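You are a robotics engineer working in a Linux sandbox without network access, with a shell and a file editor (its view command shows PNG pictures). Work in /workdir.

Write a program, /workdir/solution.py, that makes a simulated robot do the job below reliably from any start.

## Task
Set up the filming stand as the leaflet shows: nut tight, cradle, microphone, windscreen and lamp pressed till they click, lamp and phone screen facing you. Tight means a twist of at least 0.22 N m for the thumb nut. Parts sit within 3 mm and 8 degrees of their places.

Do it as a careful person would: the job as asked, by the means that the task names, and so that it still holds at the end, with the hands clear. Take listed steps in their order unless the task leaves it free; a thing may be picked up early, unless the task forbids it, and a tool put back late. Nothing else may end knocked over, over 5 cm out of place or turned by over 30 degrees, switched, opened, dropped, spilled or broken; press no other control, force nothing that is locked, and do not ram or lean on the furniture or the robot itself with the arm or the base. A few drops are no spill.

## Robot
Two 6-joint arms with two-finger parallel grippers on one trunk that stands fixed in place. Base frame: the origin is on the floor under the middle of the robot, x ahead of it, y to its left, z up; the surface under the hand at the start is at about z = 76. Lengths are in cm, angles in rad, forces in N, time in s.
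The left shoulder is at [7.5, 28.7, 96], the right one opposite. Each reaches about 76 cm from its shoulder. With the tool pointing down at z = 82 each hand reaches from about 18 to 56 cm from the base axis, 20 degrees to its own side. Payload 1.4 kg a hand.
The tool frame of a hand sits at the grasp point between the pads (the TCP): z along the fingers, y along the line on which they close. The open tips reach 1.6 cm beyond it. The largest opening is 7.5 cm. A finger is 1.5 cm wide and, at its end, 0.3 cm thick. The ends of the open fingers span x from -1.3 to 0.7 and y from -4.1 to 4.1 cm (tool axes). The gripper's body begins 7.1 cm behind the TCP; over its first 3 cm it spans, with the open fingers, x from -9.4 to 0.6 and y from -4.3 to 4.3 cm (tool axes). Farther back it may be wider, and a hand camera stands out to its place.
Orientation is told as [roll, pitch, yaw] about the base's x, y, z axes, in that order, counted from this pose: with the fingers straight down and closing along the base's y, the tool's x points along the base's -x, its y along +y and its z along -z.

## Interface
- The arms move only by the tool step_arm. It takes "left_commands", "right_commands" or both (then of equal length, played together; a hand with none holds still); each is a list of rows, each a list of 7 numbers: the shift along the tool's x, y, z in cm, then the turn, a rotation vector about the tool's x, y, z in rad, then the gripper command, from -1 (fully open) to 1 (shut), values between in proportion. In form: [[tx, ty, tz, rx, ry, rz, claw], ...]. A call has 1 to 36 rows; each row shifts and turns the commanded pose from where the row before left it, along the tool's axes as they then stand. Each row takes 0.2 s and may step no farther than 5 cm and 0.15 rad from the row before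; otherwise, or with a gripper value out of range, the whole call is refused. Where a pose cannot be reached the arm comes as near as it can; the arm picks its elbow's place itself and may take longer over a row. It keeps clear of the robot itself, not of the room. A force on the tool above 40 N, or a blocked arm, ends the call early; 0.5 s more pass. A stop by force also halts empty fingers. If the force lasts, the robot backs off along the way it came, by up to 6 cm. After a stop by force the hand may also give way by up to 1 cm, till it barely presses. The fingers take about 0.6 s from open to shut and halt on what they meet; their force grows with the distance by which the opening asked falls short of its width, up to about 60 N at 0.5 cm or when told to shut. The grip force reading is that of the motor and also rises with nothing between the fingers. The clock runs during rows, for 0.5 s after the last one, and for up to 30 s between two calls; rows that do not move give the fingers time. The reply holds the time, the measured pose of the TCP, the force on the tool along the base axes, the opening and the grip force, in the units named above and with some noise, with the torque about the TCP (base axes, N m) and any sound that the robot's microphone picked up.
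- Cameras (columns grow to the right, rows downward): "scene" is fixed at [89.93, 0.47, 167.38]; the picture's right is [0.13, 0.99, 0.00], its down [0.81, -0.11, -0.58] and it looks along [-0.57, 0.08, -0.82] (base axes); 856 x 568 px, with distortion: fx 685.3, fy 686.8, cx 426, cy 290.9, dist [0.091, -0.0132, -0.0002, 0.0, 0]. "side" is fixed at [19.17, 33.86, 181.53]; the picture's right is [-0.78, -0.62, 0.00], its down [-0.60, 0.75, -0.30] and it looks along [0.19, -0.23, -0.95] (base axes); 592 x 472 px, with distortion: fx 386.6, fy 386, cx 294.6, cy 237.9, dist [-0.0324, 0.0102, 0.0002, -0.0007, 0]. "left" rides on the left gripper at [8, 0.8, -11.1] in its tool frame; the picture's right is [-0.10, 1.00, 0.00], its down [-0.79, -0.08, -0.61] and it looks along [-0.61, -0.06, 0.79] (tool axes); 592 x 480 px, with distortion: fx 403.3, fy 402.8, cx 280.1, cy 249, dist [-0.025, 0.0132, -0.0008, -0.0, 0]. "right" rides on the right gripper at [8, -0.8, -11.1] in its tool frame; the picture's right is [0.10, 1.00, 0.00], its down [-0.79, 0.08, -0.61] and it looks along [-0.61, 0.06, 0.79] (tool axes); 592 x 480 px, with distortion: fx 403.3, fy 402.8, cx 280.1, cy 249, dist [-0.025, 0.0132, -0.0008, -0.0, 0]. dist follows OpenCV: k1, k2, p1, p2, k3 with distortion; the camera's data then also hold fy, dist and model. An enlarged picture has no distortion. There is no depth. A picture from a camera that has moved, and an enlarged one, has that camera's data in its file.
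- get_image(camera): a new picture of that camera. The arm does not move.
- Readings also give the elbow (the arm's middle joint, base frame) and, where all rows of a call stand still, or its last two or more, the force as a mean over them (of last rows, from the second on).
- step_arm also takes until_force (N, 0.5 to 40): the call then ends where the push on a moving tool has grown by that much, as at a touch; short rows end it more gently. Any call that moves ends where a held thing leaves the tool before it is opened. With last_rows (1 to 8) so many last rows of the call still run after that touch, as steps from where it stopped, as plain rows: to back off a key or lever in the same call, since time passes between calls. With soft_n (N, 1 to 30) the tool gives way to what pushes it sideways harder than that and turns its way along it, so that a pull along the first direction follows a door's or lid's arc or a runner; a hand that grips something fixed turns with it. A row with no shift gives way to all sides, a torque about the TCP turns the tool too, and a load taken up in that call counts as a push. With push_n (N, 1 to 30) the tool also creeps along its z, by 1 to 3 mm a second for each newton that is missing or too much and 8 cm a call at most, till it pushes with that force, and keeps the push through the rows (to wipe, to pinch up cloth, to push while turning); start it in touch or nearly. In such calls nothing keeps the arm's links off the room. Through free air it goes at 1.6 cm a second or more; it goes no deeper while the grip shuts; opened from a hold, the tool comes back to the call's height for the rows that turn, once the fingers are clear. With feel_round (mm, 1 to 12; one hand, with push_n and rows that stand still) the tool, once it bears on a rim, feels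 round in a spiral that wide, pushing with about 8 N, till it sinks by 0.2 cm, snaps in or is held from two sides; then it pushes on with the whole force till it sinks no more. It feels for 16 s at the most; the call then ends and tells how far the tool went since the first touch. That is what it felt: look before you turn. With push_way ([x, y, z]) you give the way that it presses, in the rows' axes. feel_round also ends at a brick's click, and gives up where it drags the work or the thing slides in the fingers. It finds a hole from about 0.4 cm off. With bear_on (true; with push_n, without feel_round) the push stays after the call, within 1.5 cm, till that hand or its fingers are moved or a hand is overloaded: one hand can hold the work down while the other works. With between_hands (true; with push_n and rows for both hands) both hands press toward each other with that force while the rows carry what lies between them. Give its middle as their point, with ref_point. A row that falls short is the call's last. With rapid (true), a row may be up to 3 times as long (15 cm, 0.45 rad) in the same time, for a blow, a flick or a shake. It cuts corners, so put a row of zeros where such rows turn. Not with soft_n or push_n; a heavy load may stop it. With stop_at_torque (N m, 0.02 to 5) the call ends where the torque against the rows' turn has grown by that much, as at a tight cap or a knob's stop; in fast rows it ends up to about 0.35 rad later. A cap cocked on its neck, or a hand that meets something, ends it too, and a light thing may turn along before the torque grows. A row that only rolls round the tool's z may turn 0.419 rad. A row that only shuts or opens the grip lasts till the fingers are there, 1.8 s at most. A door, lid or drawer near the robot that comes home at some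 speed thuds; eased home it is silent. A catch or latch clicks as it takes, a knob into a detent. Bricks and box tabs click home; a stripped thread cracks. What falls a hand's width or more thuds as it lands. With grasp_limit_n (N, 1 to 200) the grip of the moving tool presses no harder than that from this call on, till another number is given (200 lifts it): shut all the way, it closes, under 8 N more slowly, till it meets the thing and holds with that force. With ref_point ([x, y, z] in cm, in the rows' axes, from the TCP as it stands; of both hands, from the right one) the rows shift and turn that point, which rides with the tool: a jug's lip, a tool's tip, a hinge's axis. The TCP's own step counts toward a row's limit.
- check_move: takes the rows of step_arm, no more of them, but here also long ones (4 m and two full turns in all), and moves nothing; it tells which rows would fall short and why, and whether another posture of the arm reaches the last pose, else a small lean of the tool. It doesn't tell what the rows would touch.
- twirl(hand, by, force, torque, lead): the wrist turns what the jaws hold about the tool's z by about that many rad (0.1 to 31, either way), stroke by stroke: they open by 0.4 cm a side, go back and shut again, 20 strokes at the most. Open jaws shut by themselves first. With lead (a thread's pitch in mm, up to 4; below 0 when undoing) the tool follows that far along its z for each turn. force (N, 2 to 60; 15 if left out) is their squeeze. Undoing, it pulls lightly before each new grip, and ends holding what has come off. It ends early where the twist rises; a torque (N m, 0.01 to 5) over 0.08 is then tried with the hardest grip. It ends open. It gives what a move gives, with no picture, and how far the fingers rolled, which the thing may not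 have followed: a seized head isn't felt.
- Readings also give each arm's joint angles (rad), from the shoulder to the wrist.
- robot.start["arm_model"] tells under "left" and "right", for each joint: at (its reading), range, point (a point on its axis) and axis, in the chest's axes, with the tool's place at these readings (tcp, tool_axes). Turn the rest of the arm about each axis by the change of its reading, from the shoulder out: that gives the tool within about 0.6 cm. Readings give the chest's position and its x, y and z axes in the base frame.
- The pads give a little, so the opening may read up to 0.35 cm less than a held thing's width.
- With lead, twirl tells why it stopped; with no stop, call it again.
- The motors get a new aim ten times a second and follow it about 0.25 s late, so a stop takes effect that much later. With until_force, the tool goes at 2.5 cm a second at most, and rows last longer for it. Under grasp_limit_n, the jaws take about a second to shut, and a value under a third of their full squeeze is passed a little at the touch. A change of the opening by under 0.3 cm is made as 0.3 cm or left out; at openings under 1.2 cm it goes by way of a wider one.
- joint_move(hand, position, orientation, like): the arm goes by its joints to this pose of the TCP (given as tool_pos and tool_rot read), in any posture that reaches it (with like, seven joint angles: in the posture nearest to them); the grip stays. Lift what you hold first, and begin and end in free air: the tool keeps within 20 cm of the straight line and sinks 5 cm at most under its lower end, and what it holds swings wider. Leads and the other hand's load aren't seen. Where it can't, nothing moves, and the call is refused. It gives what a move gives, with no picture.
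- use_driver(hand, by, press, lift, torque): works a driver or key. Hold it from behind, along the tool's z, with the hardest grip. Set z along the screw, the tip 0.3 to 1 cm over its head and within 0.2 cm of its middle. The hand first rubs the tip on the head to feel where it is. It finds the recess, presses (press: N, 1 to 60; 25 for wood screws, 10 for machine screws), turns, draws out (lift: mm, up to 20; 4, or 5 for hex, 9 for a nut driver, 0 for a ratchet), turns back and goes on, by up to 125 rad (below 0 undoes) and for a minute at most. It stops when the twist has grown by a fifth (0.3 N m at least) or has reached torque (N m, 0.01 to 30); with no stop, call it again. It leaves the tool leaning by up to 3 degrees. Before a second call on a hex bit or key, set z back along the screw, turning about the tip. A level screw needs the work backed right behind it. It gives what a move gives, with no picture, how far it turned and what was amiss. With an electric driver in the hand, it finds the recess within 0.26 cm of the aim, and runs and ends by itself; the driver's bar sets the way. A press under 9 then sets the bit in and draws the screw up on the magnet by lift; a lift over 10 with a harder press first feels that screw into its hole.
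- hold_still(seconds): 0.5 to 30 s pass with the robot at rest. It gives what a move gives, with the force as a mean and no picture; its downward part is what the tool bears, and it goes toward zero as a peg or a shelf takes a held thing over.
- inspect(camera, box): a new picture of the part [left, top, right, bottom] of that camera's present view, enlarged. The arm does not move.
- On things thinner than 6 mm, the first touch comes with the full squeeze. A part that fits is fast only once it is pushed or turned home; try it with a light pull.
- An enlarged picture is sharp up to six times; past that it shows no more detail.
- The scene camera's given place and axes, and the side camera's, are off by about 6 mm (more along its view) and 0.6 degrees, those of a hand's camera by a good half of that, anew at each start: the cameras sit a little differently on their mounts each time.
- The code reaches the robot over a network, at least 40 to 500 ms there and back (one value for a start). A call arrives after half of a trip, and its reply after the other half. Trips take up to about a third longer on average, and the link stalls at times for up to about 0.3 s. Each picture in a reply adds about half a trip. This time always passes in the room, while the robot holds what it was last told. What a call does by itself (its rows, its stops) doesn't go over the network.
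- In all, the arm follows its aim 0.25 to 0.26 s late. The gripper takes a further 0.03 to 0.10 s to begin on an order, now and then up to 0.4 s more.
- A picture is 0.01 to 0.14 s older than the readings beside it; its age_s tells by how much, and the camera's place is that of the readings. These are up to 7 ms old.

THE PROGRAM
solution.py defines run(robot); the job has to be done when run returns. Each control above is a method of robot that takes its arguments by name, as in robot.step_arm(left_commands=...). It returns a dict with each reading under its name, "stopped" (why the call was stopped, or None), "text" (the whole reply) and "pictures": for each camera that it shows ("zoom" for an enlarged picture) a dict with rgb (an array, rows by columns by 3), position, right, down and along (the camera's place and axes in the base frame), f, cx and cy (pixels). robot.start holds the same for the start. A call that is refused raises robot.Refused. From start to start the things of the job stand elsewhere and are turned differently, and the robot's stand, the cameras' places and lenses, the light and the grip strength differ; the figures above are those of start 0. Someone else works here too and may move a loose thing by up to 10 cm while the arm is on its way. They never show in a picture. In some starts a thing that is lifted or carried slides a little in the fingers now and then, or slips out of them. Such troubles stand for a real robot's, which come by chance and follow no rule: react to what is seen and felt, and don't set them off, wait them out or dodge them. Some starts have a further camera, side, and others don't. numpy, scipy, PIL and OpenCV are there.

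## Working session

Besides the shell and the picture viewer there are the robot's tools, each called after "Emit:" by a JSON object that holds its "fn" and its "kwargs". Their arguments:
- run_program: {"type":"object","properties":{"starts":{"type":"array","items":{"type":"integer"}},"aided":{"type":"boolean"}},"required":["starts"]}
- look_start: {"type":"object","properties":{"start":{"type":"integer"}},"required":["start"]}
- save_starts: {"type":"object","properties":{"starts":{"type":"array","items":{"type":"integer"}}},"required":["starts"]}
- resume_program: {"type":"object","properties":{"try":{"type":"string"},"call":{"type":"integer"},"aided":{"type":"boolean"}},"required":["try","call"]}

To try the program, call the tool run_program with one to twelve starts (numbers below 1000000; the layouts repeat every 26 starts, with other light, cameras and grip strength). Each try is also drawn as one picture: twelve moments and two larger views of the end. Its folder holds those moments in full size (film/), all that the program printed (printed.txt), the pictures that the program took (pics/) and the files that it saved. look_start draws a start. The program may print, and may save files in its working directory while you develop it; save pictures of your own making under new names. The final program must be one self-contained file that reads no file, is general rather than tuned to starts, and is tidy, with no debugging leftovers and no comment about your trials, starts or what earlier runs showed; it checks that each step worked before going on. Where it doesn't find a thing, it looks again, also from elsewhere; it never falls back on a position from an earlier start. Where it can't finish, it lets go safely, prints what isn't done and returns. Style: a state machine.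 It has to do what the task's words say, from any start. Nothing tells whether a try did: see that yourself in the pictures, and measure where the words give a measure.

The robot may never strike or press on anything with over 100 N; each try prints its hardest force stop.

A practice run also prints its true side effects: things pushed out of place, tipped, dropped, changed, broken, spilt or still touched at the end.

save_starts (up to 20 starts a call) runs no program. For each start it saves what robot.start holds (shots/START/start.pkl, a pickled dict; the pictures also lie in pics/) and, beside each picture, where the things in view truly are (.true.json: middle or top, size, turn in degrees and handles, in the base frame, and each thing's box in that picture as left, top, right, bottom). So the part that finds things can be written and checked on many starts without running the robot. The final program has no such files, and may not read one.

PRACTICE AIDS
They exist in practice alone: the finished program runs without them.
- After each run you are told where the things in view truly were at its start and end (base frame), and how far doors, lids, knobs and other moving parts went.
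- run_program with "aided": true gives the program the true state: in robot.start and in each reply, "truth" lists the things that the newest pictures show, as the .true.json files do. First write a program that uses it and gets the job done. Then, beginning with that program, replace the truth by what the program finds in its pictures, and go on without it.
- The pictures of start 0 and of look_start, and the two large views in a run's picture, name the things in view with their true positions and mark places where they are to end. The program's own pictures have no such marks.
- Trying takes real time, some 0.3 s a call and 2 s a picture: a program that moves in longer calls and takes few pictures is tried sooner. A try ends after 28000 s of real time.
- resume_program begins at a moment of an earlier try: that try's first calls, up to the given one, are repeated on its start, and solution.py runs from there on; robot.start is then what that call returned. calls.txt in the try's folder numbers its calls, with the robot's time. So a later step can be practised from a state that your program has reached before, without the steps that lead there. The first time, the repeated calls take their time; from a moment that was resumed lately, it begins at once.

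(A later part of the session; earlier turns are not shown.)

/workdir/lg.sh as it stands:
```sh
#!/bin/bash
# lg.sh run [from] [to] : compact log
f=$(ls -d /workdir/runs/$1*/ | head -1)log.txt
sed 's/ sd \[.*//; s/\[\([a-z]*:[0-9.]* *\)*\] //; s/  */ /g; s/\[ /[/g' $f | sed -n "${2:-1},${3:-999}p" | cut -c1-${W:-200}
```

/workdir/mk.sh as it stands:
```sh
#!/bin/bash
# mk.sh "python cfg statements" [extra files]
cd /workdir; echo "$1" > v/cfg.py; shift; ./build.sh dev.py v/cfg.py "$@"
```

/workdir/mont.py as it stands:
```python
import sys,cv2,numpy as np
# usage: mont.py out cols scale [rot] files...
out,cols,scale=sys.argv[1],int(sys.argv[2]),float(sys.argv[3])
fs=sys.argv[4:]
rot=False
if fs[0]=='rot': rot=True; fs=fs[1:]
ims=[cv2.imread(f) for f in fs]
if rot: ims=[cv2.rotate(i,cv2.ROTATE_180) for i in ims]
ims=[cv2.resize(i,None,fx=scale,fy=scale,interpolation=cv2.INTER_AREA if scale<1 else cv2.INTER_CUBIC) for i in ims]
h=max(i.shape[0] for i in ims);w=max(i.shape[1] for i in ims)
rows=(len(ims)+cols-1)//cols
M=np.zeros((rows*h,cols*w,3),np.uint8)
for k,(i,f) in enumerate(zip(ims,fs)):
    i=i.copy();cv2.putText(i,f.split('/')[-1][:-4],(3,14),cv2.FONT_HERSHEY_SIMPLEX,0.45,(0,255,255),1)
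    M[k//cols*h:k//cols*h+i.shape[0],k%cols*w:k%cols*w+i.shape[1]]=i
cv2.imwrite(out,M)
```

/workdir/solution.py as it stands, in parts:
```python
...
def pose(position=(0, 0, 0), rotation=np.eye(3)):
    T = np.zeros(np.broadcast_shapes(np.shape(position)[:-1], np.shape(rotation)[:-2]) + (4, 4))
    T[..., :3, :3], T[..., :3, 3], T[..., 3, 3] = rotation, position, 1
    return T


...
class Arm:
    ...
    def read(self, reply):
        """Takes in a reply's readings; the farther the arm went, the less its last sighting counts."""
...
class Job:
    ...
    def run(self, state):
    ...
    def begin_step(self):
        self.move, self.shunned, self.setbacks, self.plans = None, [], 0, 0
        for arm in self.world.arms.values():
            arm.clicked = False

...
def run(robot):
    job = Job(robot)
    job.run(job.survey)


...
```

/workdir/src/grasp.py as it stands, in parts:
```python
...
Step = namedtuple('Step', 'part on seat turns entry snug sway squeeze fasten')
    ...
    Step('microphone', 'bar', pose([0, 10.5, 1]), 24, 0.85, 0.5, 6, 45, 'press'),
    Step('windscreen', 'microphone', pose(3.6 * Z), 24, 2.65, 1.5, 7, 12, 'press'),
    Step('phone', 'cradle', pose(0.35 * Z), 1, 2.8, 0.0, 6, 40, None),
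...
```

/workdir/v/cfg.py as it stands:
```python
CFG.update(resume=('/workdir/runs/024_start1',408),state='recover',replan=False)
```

View /workdir/runs/025_start1/film.png

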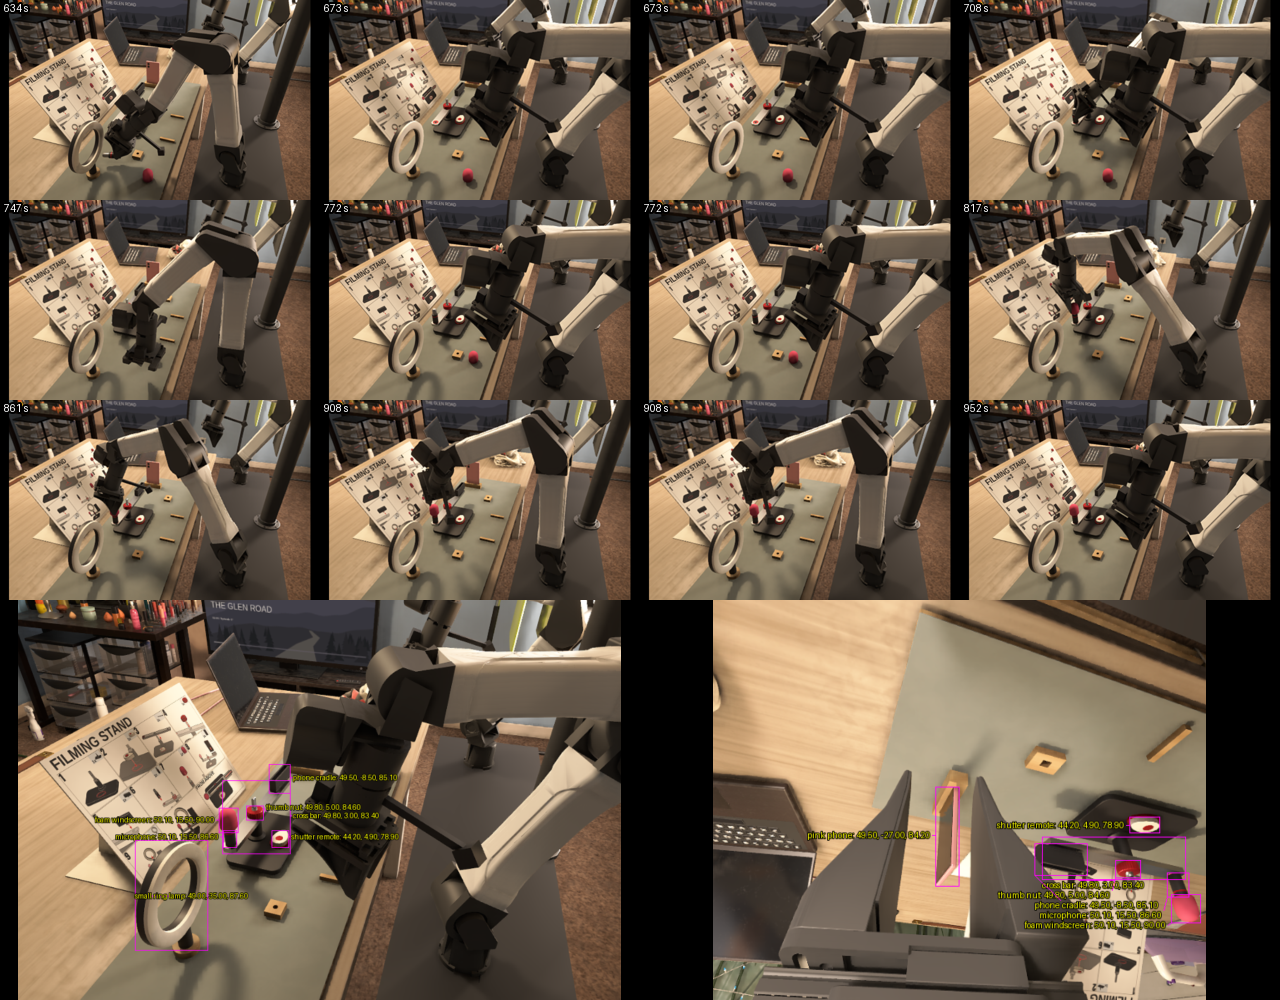

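```bash
cd /workdir && python3 - <<'E'
import re
s=open('src/grasp.py').read()
s=s.replace("Step('windscreen', 'microphone', pose(3.6 * Z), 24, 2.65, 1.5, 7, 12, 'press')","Step('windscreen', 'microphone', pose(4.02 * Z), 24, 2.25, 0.9, 7, 12, 'press')")
open('src/grasp.py','w').write(s)
E
./mk.sh "CFG.update(resume=('/workdir/runs/025_start1',460),state='plan',replan=False)" && cat >> solution.py <<'E'
def experiment(job, spy):
    job.todo.pop(0); job.begin_step(); job.run(job.plan)
E
ls runs/025_start1/ck | head -30; cat src/belief.py | head -120
```

```text
408.pkl
410.pkl
417.pkl
422.pkl
435.pkl
454.pkl
456.pkl
460.pkl
470.pkl
471.pkl
475.pkl
485.pkl
486.pkl
490.pkl
500.pkl
501.pkl
505.pkl
516.pkl
517.pkl
521.pkl
530.pkl
531.pkl
535.pkl
545.pkl
546.pkl
550.pkl


# ---------------------------------------------------------------- what is known of all poses

class Belief:
    """A tree of frames, with the joint covariance of six error terms for each."""

    def __init__(self):
        self.frames, self.covariance = [], np.zeros((0, 0))

    def add(self, frame):
        self.frames.append(frame)
        self.covariance = np.pad(self.covariance, (0, 6))
        return slice(len(self.covariance) - 6, len(self.covariance))

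    def values(self):
        return [frame.value for frame in self.frames]

    def set(self, values, step=None):
        """Takes up earlier values, changed by a step in the error terms."""
        for frame, value in zip(self.frames, values):
            frame.value = value
            if step is not None and step[frame.slot].any():
                frame.nudge(step[frame.slot])
        self.refresh()

    def refresh(self):
        for frame in sorted(self.frames, key=lambda f: len(f.line())):
            frame.T = frame.local() if frame.parent is None else frame.parent.T @ frame.local()

    def spread(self, frame, other, point):
        """How uncertain a point of one frame is against another frame, along x, y and z."""
        J = np.c_[np.eye(3), -skew(point)] @ (frame.jacobian() - other.jacobian())
        return np.sqrt(np.maximum(np.diag(J @ self.covariance @ J.T), 0))


class Frame:
    """A pose that rides on another; with a shape it is a thing. Its error is a twist in its parent's axes."""

    def __init__(self, belief, name, parent=None, value=np.eye(4), shape=None, blur=-0.04):
        self.belief, self.name, self.parent, self.value, self.shape, self.blur = belief, name, parent, value, shape, blur
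        self.slot = belief.add(self)
        self.T = self.basis() @ self.local()

    @property
    def position(self):
        return self.T[:3, 3]

    def basis(self):
        return np.eye(4) if self.parent is None else self.parent.T

    def line(self):
        """This frame and all that it rides on."""
        return [self] + (self.parent.line() if self.parent else [])

    def local(self):
        return self.value

    def nudge(self, step):
        self.value = screw(step) @ self.value

    def twists(self):
        return adjoint(self.basis())

    def jacobian(self):
        """Its twist in the base frame for each of the belief's error terms."""
        J = np.zeros((6, len(self.belief.covariance)))
        for frame in self.line():
            J[:, frame.slot] = frame.twists()
        return J

    def loosen(self, shift, degrees, about=None):
        """Adds doubt, along and about the axes of a pose (by default the base's axes at its own place)."""
        spreads = np.r_[np.broadcast_to(shift, 3), np.radians(np.broadcast_to(degrees, 3))]
        A = adjoint(inv(self.basis()) @ (pose(self.position) if about is None else about)) * spreads
        self.belief.covariance[self.slot, self.slot] += A @ A.T
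        return self

    def fade(self, keep):
        """Keeps only this share of its error's ties to the rest."""
        self.belief.covariance[self.slot] *= keep
        self.belief.covariance[:, self.slot] *= keep

    def put(self, parent, T):
        """Sets it at a pose in the base frame, riding on a parent and free of doubt."""
        self.parent = parent
        self.value = inv(self.basis()) @ T
        self.fade(0)
        self.belief.refresh()
        return self


class Flange(Frame):
    """Where the joints put the tool; its value is what each joint is off from its reading."""

    def __init__(self, belief, parent, chain, doubt):
        self.chain, self.reading = chain, chain.zero
        super().__init__(belief, 'flange', parent, np.zeros(6))
        belief.covariance[self.slot, self.slot] = np.diag(np.radians(doubt) ** 2)

    def local(self):
        return self.chain.forward(self.reading + self.value)

    def nudge(self, step):
        self.value = self.value + step

    def twists(self):
        return adjoint(self.basis()) @ self.chain.twists(self.reading + self.value)
```

Emit:
{"fn": "resume_program", "kwargs": {"try": "025_start1", "call": 460}}

```text
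start 1: the program ran to its end; ended at 972 s after 94 calls; force stops 0; side effects: none; picture: runs/026_start1/film.png
truly, at the start (base frame, cm): shutter remote middle [38.5, -27.2, 77.5], turned -168.0 degrees; cross bar middle [30.0, 4.0, 78.4], turned -90.0 degrees; pink phone middle [49.5, -27.0, 84.2], turned 0.0 degrees; thumb nut middle [44.1, -19.3, 77.6], turned 135.0 degrees; phone cradle middle [30.4, -26.4, 77.7], turned -86.0 degrees; microphone middle [45.0, 27.9, 77.9], turned 15.0 degrees; foam windscreen middle [31.0, 31.3, 78.9], turned -55.0 degrees; small ring lamp middle [49.0, 35.0, 87.6], turned -90.0 degrees; filming stand work board middle [42.0, 5.0, 78.0], turned -90.0 degrees; filming stand foot middle [47.0, 5.0, 82.6], turned -90.0 degrees
truly, at the end (base frame, cm): shutter remote middle [44.2, 4.9, 78.9], turned -91.0 degrees; cross bar middle [49.8, 3.0, 83.4], turned -91.0 degrees; pink phone middle [49.6, -8.5, 91.8], turned -97.0 degrees; thumb nut middle [49.8, 5.0, 84.6], turned -170.0 degrees; phone cradle middle [49.5, -8.5, 85.0], turned 83.0 degrees; microphone middle [50.1, 15.5, 86.6], turned -162.0 degrees; foam windscreen middle [50.1, 15.5, 90.0], turned -140.0 degrees; small ring lamp middle [49.8, 5.0, 95.7], turned -91.0 degrees
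The stand is set up.
```

```bash
cd /workdir && ./lg.sh 026 1 120
```

```text
== 460 phone plan clock 826 real 79 cpu 0
 route R7.2[-0.5 0. 7.8] [49.5 -27.4 84.1] h91 l30 > [49. -8.4 91.5] h-2 l30 cost 3.4
== 460 phone pick clock 826 real 79 cpu 1
 465 see phone 0.45 togrip [-12. 0.6 -89.3]mm [-0.3 0.8 1. ]
 466 settle True in 1 err [1.9 0.3 -0. ] 0.5deg margin 0.23
 467 see phone 0.53 togrip [5.3 -1.4 -59.7]mm [0.3 -0.3 0.4]
 468 settle True in 1 err [1. 0.5 1.3] 0.2deg margin 0.45
 469 see phone 0.59 togrip [-4.8 -1.3 1.1]mm [-2.6 0.5 -4.6]
 472 settle True in 3 err [-0.2 -0.6 -0.4] 0.6deg margin 0.54
 473 grip right 0.0 40 -> 7.13 33.9
 475 see phone 0.45 inhand 
== 475 phone plan clock 854 real 108 cpu 3
 route R7.2[-0.4 -0.1 7.9] [49.2 -27.2 86.4] h88 l31 > [49.1 -8.4 91.7] h-2 l29 cost 2.4
== 475 phone seat clock 854 real 109 cpu 3
 479 see phone 0.48 inhand [-3. -0.4 -1.2]mm [0.2 1.7 5.2] toseat [-11.5 -2.2 57.2]mm [-0. 2.9 5.1]
 482 settle False in 3 err [1.9 0.6 1.1] 0.7deg margin 0.58
 484 see phone 0.47 inhand [-0.6 -0.6 -0.3]mm [-0.3 0.2 -0.4] toseat [1.3 -0. 32. ]mm [0.4 -0. -0.9]
 486 settle True in 2 err [-0.1 0.4 0.8] 0.4deg margin 0.58
 487 push rows 7 F [1.6 1.2 2.5] M [-0.02 0.17 0. ] w 7.13 off [-0.4 0.5 25.4]
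 488 push rows 20 F [-0.6 -1.8 1.7] M [0.12 0.11 0.06] w 7.13 off [-0.6 -1.3 25. ]
 489 push rows 20 F [-1.2 -0.9 3.2] M [0.05 0.04 0.04] w 7.13 off [-1. -1.5 24.5]
 490 push rows 2 F [-0.5 -1. 2.2] M [0.14 0.13 -0.01] w 7.13 off [-1.2 -0. 25.1]
 492 see phone 0.53 inhand [0. 0.1 0.2]mm [0. -0.1 -0. ] toseat [-2.7 0.9 25.4]mm [0.1 -0.1 -0. ]
 495 settle False in 3 err [-1.1 -1.3 -1.7] 0.8deg margin 0.60
 497 see phone 0.49 inhand [0.1 0.1 0.2]mm [0. -0. -0.] toseat [-1.4 -1.5 26.4]mm [-0.8 -0.3 0.3]
 499 settle False in 2 err [1.5 0.5 1.4] 0.9deg margin 0.59
 500 push rows 6 F [-0.2 -0.5 -1.3] M [0.01 -0.07 0.06] w 7.13 off [1.3 -2.6 12.6]
 501 push rows 6 F [0.9 -0.4 0.1] M [-0.01 0.03 0.01] w 7.13 off [0.4 0.7 -0.7]
 502 see phone 0.52 inhand [1. -0.6 0.1]mm [0. -1.6 8. ] toseat [1.5 -0.1 -0.4]mm [-0.1 -1.7 8. ]
 505 settle False in 3 err [1.6 -0.8 0.1] 0.5deg margin 0.58
 506 see phone 0.55 inhand [-0.5 0.1 0.1]mm [0. 0. 0.6] toseat [1.2 -0.3 2. ]mm [-0.3 -0.2 0.9]
 508 settle False in 2 err [1. -0.4 0. ] 0.3deg margin 0.58
 509 push rows 2 F [0.5 0. 0.6] M [-0.11 -0.04 0.19] w 7.13 off [0.9 -0. 0.1]
 510 see phone 0.54 inhand [-0.3 0. 0. ]mm [0. 0. 0.5] toseat [1.1 -0.3 0.7]mm [-0.1 -0.1 0.6]
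== 510 phone release clock 904 real 200 cpu 10
 513 see phone 0.84 toseat [0.5 -0.2 0.7]mm [0.1 0.5 0.2]
== 513 lamp plan clock 908 real 209 cpu 10
 route L2.5[-1.2 -3.5 17.1] [47.8 31.6 94.7] h-17 l80 > [48.7 1.6 102.4] h-17 l80 cost 4.3
== 513 lamp pick clock 908 real 211 cpu 12
 518 see lamp 0.71 togrip [-6. -15.3 -59.3]mm [-0.1 0.9 -0.2]
 520 settle True in 2 err [0.5 0.6 -0.1] 0.2deg margin 0.43
 521 see lamp 0.71 togrip [-1. 1.4 -28.8]mm [-0.1 -0.3 0. ]
 522 settle True in 1 err [0.8 0.7 0.2] 0.1deg margin 0.51
 523 see lamp 0.64 togrip [-0.4 0.4 -0.5]mm [0.2 0.1 0.2]
 523 settle True in 0 err [-0.3 0.7 -0. ] 0.3deg margin 0.51
 524 grip left 0.0 50 -> 2.35 55.1
 527 see lamp 0.70 inhand 
== 527 lamp plan clock 933 real 237 cpu 14
 route L2.5[-1.5 -3.5 17.1] [47.7 31.2 96.3] h-17 l77 > [48.4 1.7 102.4] h-15 l78 cost 3.8
== 527 lamp seat clock 933 real 237 cpu 14
 531 see lamp 0.69 inhand [-0.5 0.8 -0. ]mm [0.3 0.1 -0.2] toseat [-5.3 7. 46.2]mm [1.1 1.5 0.1]
 534 settle False in 3 err [-0.6 0.3 -1.8] 0.2deg margin 0.90
 536 see lamp 0.68 inhand [-0.3 0. -0. ]mm [0. 0.1 0.1] toseat [-1.1 1.2 24.2]mm [0. 0.1 0.2]
 538 settle False in 2 err [-0.9 0.9 -0.7] 0.1deg margin 0.90
 539 push rows 7 F [0.6 0.3 -0.4] M [0.01 -0.12 -0.03] w 2.32 off [-0.2 -0.4 10.7]
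 541 see lamp 0.67 inhand [-0.1 -0.2 -0. ]mm [-0.1 0. -0. ] toseat [-0.3 -0.9 11.1]mm [-0. 0.1 -0.1]
== 541 lamp press clock 953 real 272 cpu 16
 542 push rows 3 F [-1.3 0.1 6.9] M [0.44 0.25 0.03] w 2.32 off [-2.1 -0.5 0.8]
 543 push rows 3 F [-1. 1.1 9.8] M [0.45 0.37 0.05] w 2.32 off [-1.3 1.5 -0.6]
 >> 544 heard: snap
 544 push rows 3 F [-1.8 2.6 12.1] M [0.45 0.11 -0.13] w 2.29 off [-3.1 0.9 -3.7]
 545 push rows 6 F [-2.4 0.7 -1.9] M [0.08 -0.34 0.15] w 2.29 off [1.9 1.2 3.1]
== 545 lamp release clock 960 real 287 cpu 16
 549 see lamp 0.71 toseat [0.3 -0.9 2.1]mm [-0.2 0.1 -0.3]
== 549 - check clock 963 real 292 cpu 17
 554 see remote 0.79 v60 toseat [-0.3 -0.4 1. ]mm [0.1 0. 0. ]
 554 see bar 0.86 toseat [0.3 -0.1 -0.3]mm [-0.1 -0.3 -1.1]
 554 see nut 0.78 toseat [0. -0. -0.2]mm [-0.4 -0.7 -2.3]
 554 see cradle 0.68 v167 toseat [0.3 -0.5 0.3]mm [0.4 -0. -4.4]
 554 see microphone 0.77 v192 toseat [-0. 0.4 0.1]mm [0.3 0.2 -0.9]
 554 see windscreen 0.86 toseat [0.1 0.1 0.6]mm [0.2 0.1 0. ]
 554 see phone 0.56 toseat [1.1 -0.1 0.7]mm [-0.2 0.8 0.2]
 554 see lamp 0.79 toseat [0. -0.2 2.6]mm [-0. 0.1 -0.4]
== 554 end clock 970 real 303 cpu 21
```

View /workdir/runs/026_start1/film.png

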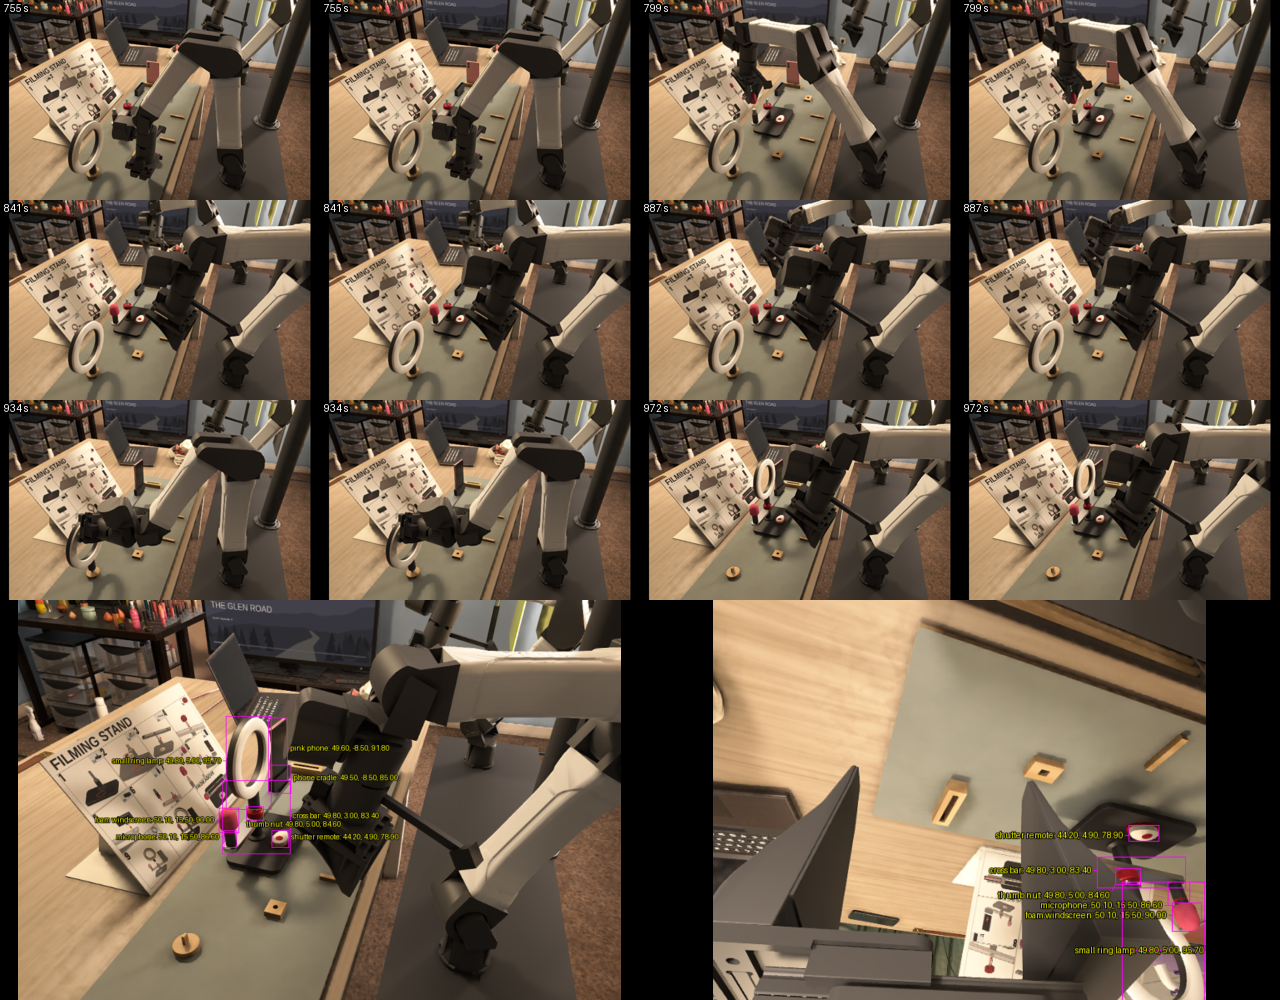

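```bash
cd /workdir && ls runs/026_start1/ov | tr '\n' ' '; python3 mont.py v/m.png 3 0.8 runs/026_start1/ov/0465_* runs/026_start1/ov/0469_* runs/026_start1/ov/0484_* runs/026_start1/ov/0502_*  runs/026_start1/ov/0513_*
```

```text
0465_right.jpg 0465_side.jpg 0467_right.jpg 0469_right.jpg 0475_right.jpg 0479_left.jpg 0479_right.jpg 0484_left.jpg 0484_right.jpg 0492_left.jpg 0492_right.jpg 0497_left.jpg 0497_right.jpg 0502_right.jpg 0506_right.jpg 0510_right.jpg 0513_right.jpg 0518_left.jpg 0518_scene.jpg 0521_left.jpg 0523_left.jpg 0527_left.jpg 0527_scene.jpg 0531_left.jpg 0531_scene.jpg 0536_left.jpg 0536_scene.jpg 0541_left.jpg 0541_scene.jpg 0549_left.jpg 0549_scene.jpg 0554_left.jpg 0554_right.jpg 0554_scene.jpg 0554_side.jpg 
```

View /workdir/v/m.png

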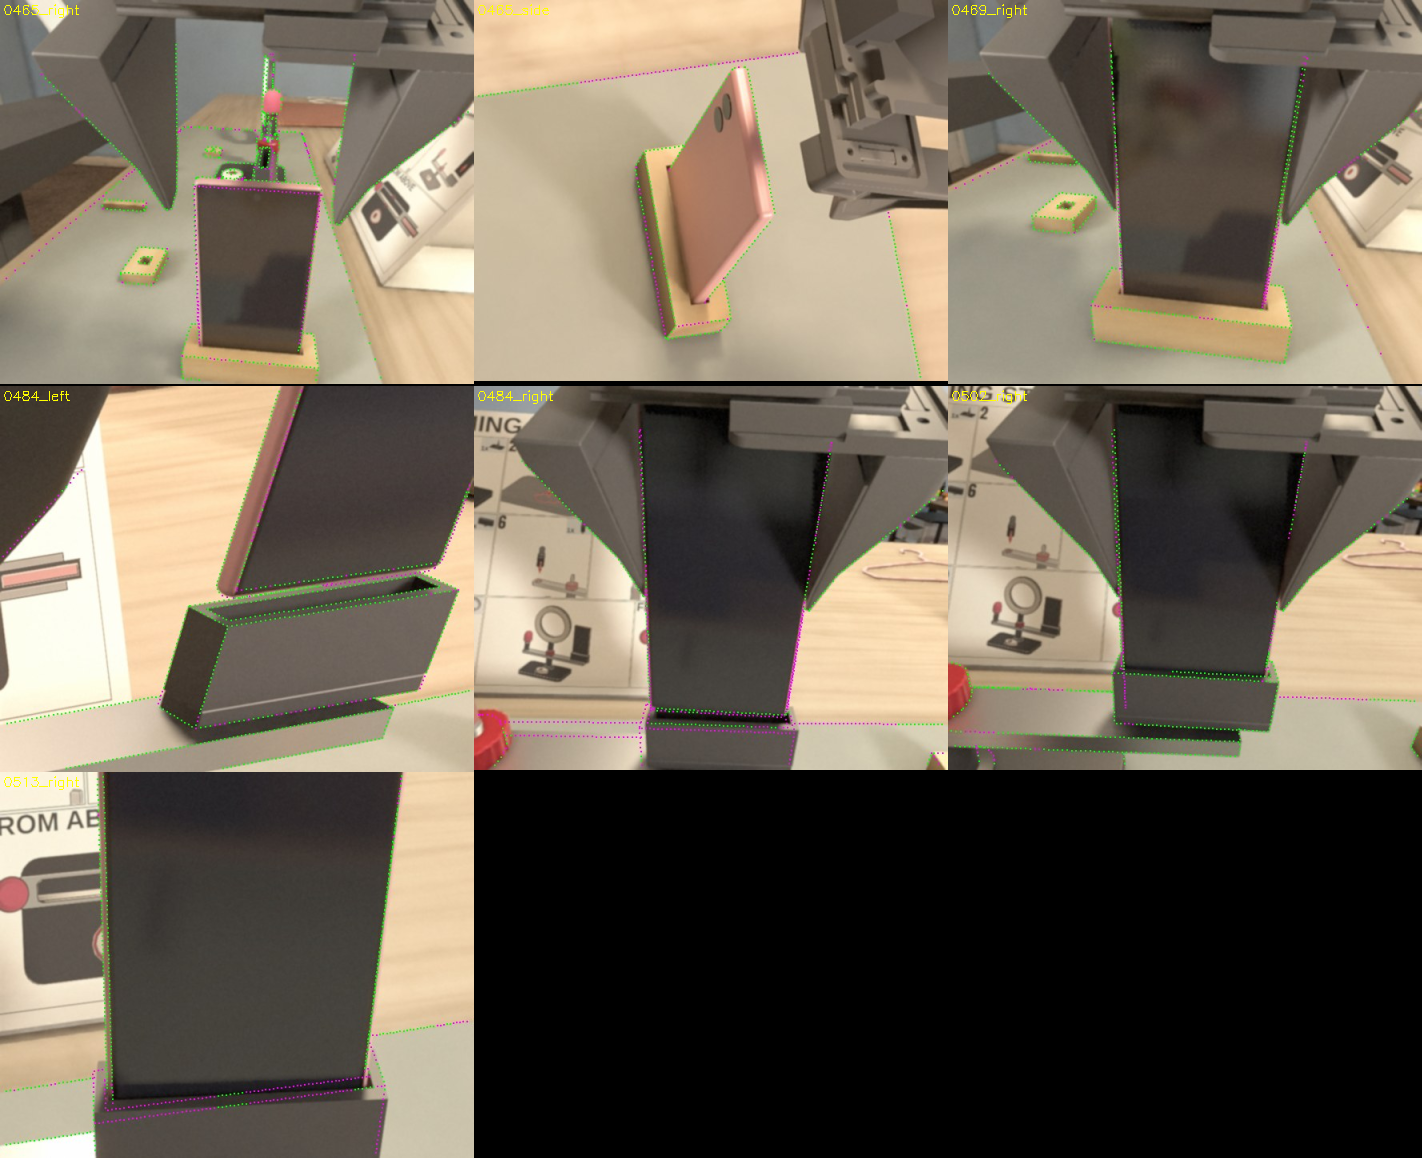

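```bash
cd /workdir && cat src/vision.py
```

```text
# ---------------------------------------------------------------- seeing

EDGE_NOISE = 1.2  # pixels
MODEL_FLAWS = np.array([0.025] * 3 + [0.004] * 3)  # cm and rad


def camera_pose(picture):
    u, _, vt = np.linalg.svd(np.c_[picture['right'], picture['down'], picture['along']])
    return pose(picture['position'], u @ vt)


class Lens:
    """The geometry of a picture from a camera frame."""

    def __init__(self, picture, camera):
        self.camera, self.f, self.size = camera, float(picture['f']), np.array(np.shape(picture['rgb'])[1::-1])
        self.centre = np.array([picture['cx'], picture['cy']], float) - 0.5

    def project(self, points):
        p = apply(inv(self.camera.T), points)
        return self.centre + self.f * p[..., :2] / np.maximum(p[..., 2:], 0.5), p[..., 2]

    def shows(self, points, others=(), border=4):
        """Which points lie in the picture with none of the other things before them."""
        uv, depth = self.project(points)
        shown = (depth > 3) & (uv > border).all(-1) & (uv < self.size - 1 - border).all(-1)
        for other in others:
            seen, back = np.flatnonzero(shown), inv(other.T)
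            shown[seen] = ~other.shape.hides(apply(back, self.camera.position), apply(back, points[seen]), other.blur)
        return shown


class View(Lens):
    """One picture, without distortion."""

    def __init__(self, picture, camera):
        super().__init__(picture, camera)
        rgb = np.asarray(picture['rgb'], np.uint8)
        if 'dist' in picture:
            lens = lambda fy: np.array([[self.f, 0, self.centre[0]], [0, fy, self.centre[1]], [0, 0, 1]])
            maps = cv2.initUndistortRectifyMap(lens(picture.get('fy', self.f)), np.array(picture['dist'], float), None,
                                               lens(self.f), tuple(map(int, self.size)), cv2.CV_32FC1)
            rgb = cv2.remap(rgb, *maps, cv2.INTER_CUBIC, borderMode=cv2.BORDER_REPLICATE)
        self.rgb = cv2.GaussianBlur(rgb.astype(np.float32), (0, 0), 0.7)
        self.maps = {}

    def colours(self, uv):
        flat = np.asarray(uv, np.float32).reshape(-1, uv.shape[-2], 2)
        return cv2.remap(self.rgb, flat, None, cv2.INTER_LINEAR, borderMode=cv2.BORDER_REPLICATE).reshape(*uv.shape[:-1], 3)

    def response(self, kind, direction, slack):
        """How well each pixel shows an edge of this kind (0 any, 1 brighter, 2 redder) and direction."""
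        key = (kind, direction, slack)
        if key in self.maps:
            return self.maps[key]
        if 'slopes' not in self.maps:
            log = np.log(cv2.GaussianBlur(self.rgb, (0, 0), 0.7) + 14)
            channels = log.mean(2), (log[..., 0] - log[..., 1]) * 1.5
            self.maps['slopes'] = [[cv2.Sobel(c, cv2.CV_32F, *d) / 8 for d in ((1, 0), (0, 1))] for c in channels]
        if slack:
            step = max(1, slack // 2)
            wide = cv2.dilate(self.response(kind, direction, 0), np.ones((slack + 1 | 1,) * 2, np.uint8))
            small = cv2.resize(wide, None, fx=1 / step, fy=1 / step, interpolation=cv2.INTER_AREA)
            result = cv2.GaussianBlur(small, (0, 0), 0.5 * slack / step)
        elif kind:
            gx, gy = self.maps['slopes'][kind - 1]
            angle = direction * math.pi / 8
            along = np.maximum(gx * math.cos(angle) + gy * math.sin(angle), 0)
            power = gx * gx + gy * gy + 1e-8
            aligned = along * along / power
            result = aligned * aligned * aligned * power / (power + (0.035 if kind == 1 else 0.05) ** 2)
        else:
            result = np.maximum.reduce([self.response(k, d % 16, 0) for k in (1, 2) for d in (direction, direction + 8)])
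        self.maps[key] = result
        return result


class Outline:
    """The points of a thing's edges that a view should show."""

    def __init__(self, view, body, others=(), spacing=7.0, border=4):
        self.view, self.body, shape = view, body, body.shape
        eye = apply(inv(body.T), view.camera.position)
        facing = np.einsum('nkc,nc->nk', shape.normals, unit(eye - shape.ends.mean(1)))
        front = facing > 0
        contour = front[:, 0] != front[:, 1]
        keep = np.flatnonzero(contour | (shape.drawn & (facing.min(1) > 0.1)))
        ends = apply(inv(view.camera.T) @ body.T, shape.ends[keep])
        depth = np.maximum(ends[..., 2].mean(1), 8)
        spans = view.f * length(np.cross(ends[:, 1] - ends[:, 0], unit(ends.mean(1)))) / depth + 1e-9
        total = np.r_[0, np.cumsum(spans)]
        marks = np.arange(spacing / 2, total[-1], spacing)
        k = np.searchsorted(total, marks) - 1
        a, b = shape.ends[keep[k], 0], shape.ends[keep[k], 1]
        points = a + (b - a) * ((marks - total[k]) / spans[k])[:, None]
        seen = np.flatnonzero(view.shows(apply(body.T, points), [o for o in others if o is not body], border))
        seen = seen[~shape.hides(eye, points[seen])]
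        edge = keep[k[seen]]
        self.points, self.tangents = points[seen], unit(b - a)[seen]
        contrast = (TONES[shape.tones[edge]] * (front[edge] * [1, -1])[..., None]).sum(1)
        self.kind = np.where(contrast[:, 1] != 0, 2, np.where(contrast[:, 0] != 0, 1, 0))
        self.sign = np.where(np.where(self.kind == 2, contrast[:, 1], contrast[:, 0]) < 0, -1.0, 1.0)
        self.weight = np.where(contour[edge] | (self.kind > 0), 1.0, 0.4)

    def __len__(self):
        return len(self.points)

    def place(self):
        """Pixels, edge normals (toward the brighter or redder side) and pixel motion for a twist of the thing."""
        world = apply(self.body.T, self.points)
        self.uv, depth = self.view.project(world)
        axes = self.view.camera.T[:3, :3].T
        slope = (self.uv - self.view.centre)[..., None] * axes[2]
        motion = (self.view.f * axes[:2] - slope) / np.maximum(depth, 0.5)[:, None, None]
        self.motion = np.concatenate([motion, -motion @ skew(world)], 2)
        along = unit(np.einsum('nij,nj->ni', motion, self.tangents @ self.body.T[:3, :3].T))
        self.normal = np.c_[along[:, 1], -along[:, 0]] * self.sign[:, None]
        return self

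    def candidates(self, reach):
        """The strongest edges across each point: their pixels and strengths."""
        across = np.arange(-reach - 2, reach + 3.0)
        along = np.array([-2.0, 0, 2])[:, None, None, None] * np.c_[-self.normal[:, 1], self.normal[:, 0]][:, None]
        colour = self.view.colours(self.uv[:, None] + across[:, None] * self.normal[:, None] + along).mean(0)
        step, level = colour[:, 2:] - colour[:, :-2], (colour[:, 2:] + colour[:, :-2]) / 2
        size, change = length(step), step / (level + 14)
        agrees = np.where(self.kind[:, None] == 2, change[..., 0] - change[..., 1], change.sum(2)) > 0
        contrast = length(change)[:, 1:-1]
        before, here, after = size[:, :-2], size[:, 1:-1], size[:, 2:]
        strength = contrast ** 2 / (contrast ** 2 + 0.11 ** 2) * ((here >= before) & (here > after) & (here > 3.5))
        strength *= np.where(agrees[:, 1:-1] | (self.kind[:, None] == 0), 1.0, np.where(self.kind == 1, 0.4, 0.1)[:, None])
        offset = across[2:-2] + 0.5 * (before - after) / np.minimum(before - 2 * here + after, -1e-6) * (strength > 0)
        best = np.argsort(-strength, 1)[:, :4]
        self.strengths = np.take_along_axis(strength, best, 1)
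        self.found = self.uv[:, None] + np.take_along_axis(offset, best, 1)[..., None] * self.normal[:, None]
        return self

    def misfit(self, tolerance):
        """Distance to the likeliest edge (pixels), and how far it is to be trusted."""
        gaps = ((self.found - self.uv[:, None]) * self.normal[:, None]).sum(2)
        trust = self.strengths / (1 + (gaps / tolerance) ** 2) ** 2
        rows, best = np.arange(len(gaps)), trust.argmax(1)
        return gaps[rows, best], trust[rows, best]


class Fit:
    """Changes the belief, within its doubts, till the things' edges lie on those in the views."""

    def __init__(self, belief, views, bodies, others=()):
        self.belief, self.home, self.others = belief, belief.values(), others
        self.pairs = [(v, b) for v in views for b in bodies if len(Outline(v, b, others, 9.0, -15)) > 2]
        doubts, ways = np.linalg.eigh(belief.covariance)
        root = ways * np.sqrt(np.maximum(doubts, 0))
        twists = [(b.jacobian() - v.camera.jacobian()) @ root for v, b in self.pairs]
        _, sizes, ways = np.linalg.svd(np.vstack([np.zeros((1, len(root))), *twists]), full_matrices=False)
        ways = ways[:max(1, (sizes > 1e-6).sum())].T
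        self.root, self.twists = root @ ways, {pair: t @ ways for pair, t in zip(self.pairs, twists)}
        self.state = np.zeros(ways.shape[1])
        self.quality, self.shares, self.evidence = 0.0, {}, {}

    def set(self, state):
        self.state = state
        self.belief.set(self.home, self.root @ state)

    def outlines(self, spacing, border=4):
        made = (Outline(view, body, self.others, spacing, border) for view, body in self.pairs)
        return [o.place() for o in made if len(o) > 1]

    def guesses(self, count):
        """Likely states from a random search that narrows step by step."""
        rng, parts, outlines = np.random.default_rng(0), [], self.outlines(7.0, -15)
        for o in outlines:
            pick = np.flatnonzero(rng.random(len(o)) < max(320 / sum(map(len, outlines)), 25 / len(o)))
            direction = np.round(np.arctan2(o.normal[:, 1], o.normal[:, 0]) * 8 / math.pi).astype(int)
            group = o.kind * 16 + direction % np.where(o.kind, 16, 8)
            parts.append((o.view, o.uv[pick], o.motion[pick] @ self.twists[o.view, o.body], group[pick], o.weight[pick]))
        if not parts:
            return []
        rows = np.vstack([part[2].reshape(-1, len(self.state)) for part in parts])
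        spread, ways = np.linalg.eigh(rows.T @ rows / len(rows))
        spread = np.sqrt(np.maximum(spread, 1e-9))
        if spread.max() < 1.5:
            return []
        spread, ways = spread[spread > 0.8], ways[:, spread > 0.8]
        states = np.vstack([0 * spread, 1.2 * rng.standard_normal((2500, len(spread)))])
        for slack in [s for s in (24, 14, 8, 4, 2) if s < max(0.7 * spread.max(), 5)]:
            scores = np.zeros(len(states))
            for view, uv, jacobian, groups, weight in parts:
                moved = (uv[..., None] + jacobian @ ways @ states.T + 0.5) / max(1, slack // 2)
                for g in np.unique(groups):
                    image, k = view.response(g // 16, g % 16, slack), groups == g
                    u, v = moved[k, 0].astype(int), moved[k, 1].astype(int)
                    inside = (u >= 0) & (v >= 0) & (u < image.shape[1]) & (v < image.shape[0])
                    scores += weight[k] @ np.where(inside, image[v * inside, u * inside], 0.2)
            scores = scores / sum(part[4].sum() for part in parts) - 0.006 * (states ** 2).sum(1)
            order = np.argsort(-scores)[:400]
            pixels, free, kept = states[order] * spread, np.ones(len(order), bool), []
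            while free.any() and len(kept) < 24:
                kept.append(np.argmax(free))
                free &= length(pixels - pixels[kept[-1]]) > max(0.5 * slack, 2.5)
            best = states[order[kept]]
            jitter = rng.standard_normal((60, *best.shape)) * np.minimum(0.4 * slack / spread, 0.6)
            states = np.vstack([best, *(best + jitter * rng.uniform(0.3, 1.2, (60, 1, 1)))])
        return list(best[:count] @ ways.T)

    def refine(self, tolerances, spacing):
        """Robust least squares from the present state; gives the share of the edges that is borne out."""
        self.quality, self.shares = 0.0, {}
        for tolerance in tolerances:
            outlines = [o.candidates(int(2 * tolerance + 2)) for o in self.outlines(spacing)]
            for _ in range(3):
                information, pull, self.evidence = np.eye(len(self.state)), -self.state, {}
                for o in outlines:
                    (gaps, trust), twists = o.misfit(tolerance), self.twists[o.view, o.body]
                    rows = np.einsum('ni,nij->nj', o.normal, o.motion)
                    weighted = rows.T * trust * o.weight * spacing / 7 / (EDGE_NOISE * tolerance) ** 2
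                    self.evidence[o] = weighted @ rows
                    information, pull = information + twists.T @ self.evidence[o] @ twists, pull + twists.T @ weighted @ gaps
                self.set(self.state + np.linalg.solve(information, pull))
                outlines = [o.place() for o in outlines]
        for o in outlines:
            self.shares[o.body] = self.shares.get(o.body, 0) + np.array([o.misfit(1.8)[1] @ o.weight, o.weight.sum()])
        got, of = sum(self.shares.values(), np.zeros(2))
        self.quality = got / (of + 4)
        return self.quality

    def solve(self, count=3):
        """Searches, refines the best guesses and keeps the one that the views bear out best."""
        results = []
        for guess in [self.state, *self.guesses(count)]:
            self.set(guess)
            results.append((self.refine((3.5, 2.0, 1.3), 12.0) - 0.003 * self.state @ self.state, self.state))
        self.set(max(results, key=lambda r: r[0])[1])
        self.refine((1.6, 1.0), 6.0)
        return self

    def share(self, body):
        got, of = self.shares.get(body, (0, 0))
        return got / (of + 4)

    def support(self, body):
        """How many more of a thing's edge points are borne out than would be by chance."""
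        got, of = self.shares.get(body, (0, 0))
        return got - 0.3 * of

    def keep(self):
        """Lessens the belief's doubts by what the views told; no view of a thing is trusted beyond its model."""
        information = np.eye(len(self.state))
        for o, evidence in self.evidence.items():
            flaws, twists = adjoint(pose(apply(o.body.T, o.points.mean(0)))) * MODEL_FLAWS, self.twists[o.view, o.body]
            information += twists.T @ np.linalg.solve(np.eye(6) + evidence @ flaws @ flaws.T, evidence) @ twists
        self.belief.covariance -= self.root @ (np.eye(len(self.state)) - np.linalg.inv(information)) @ self.root.T

    def drop(self):
        self.belief.set(self.home)
```

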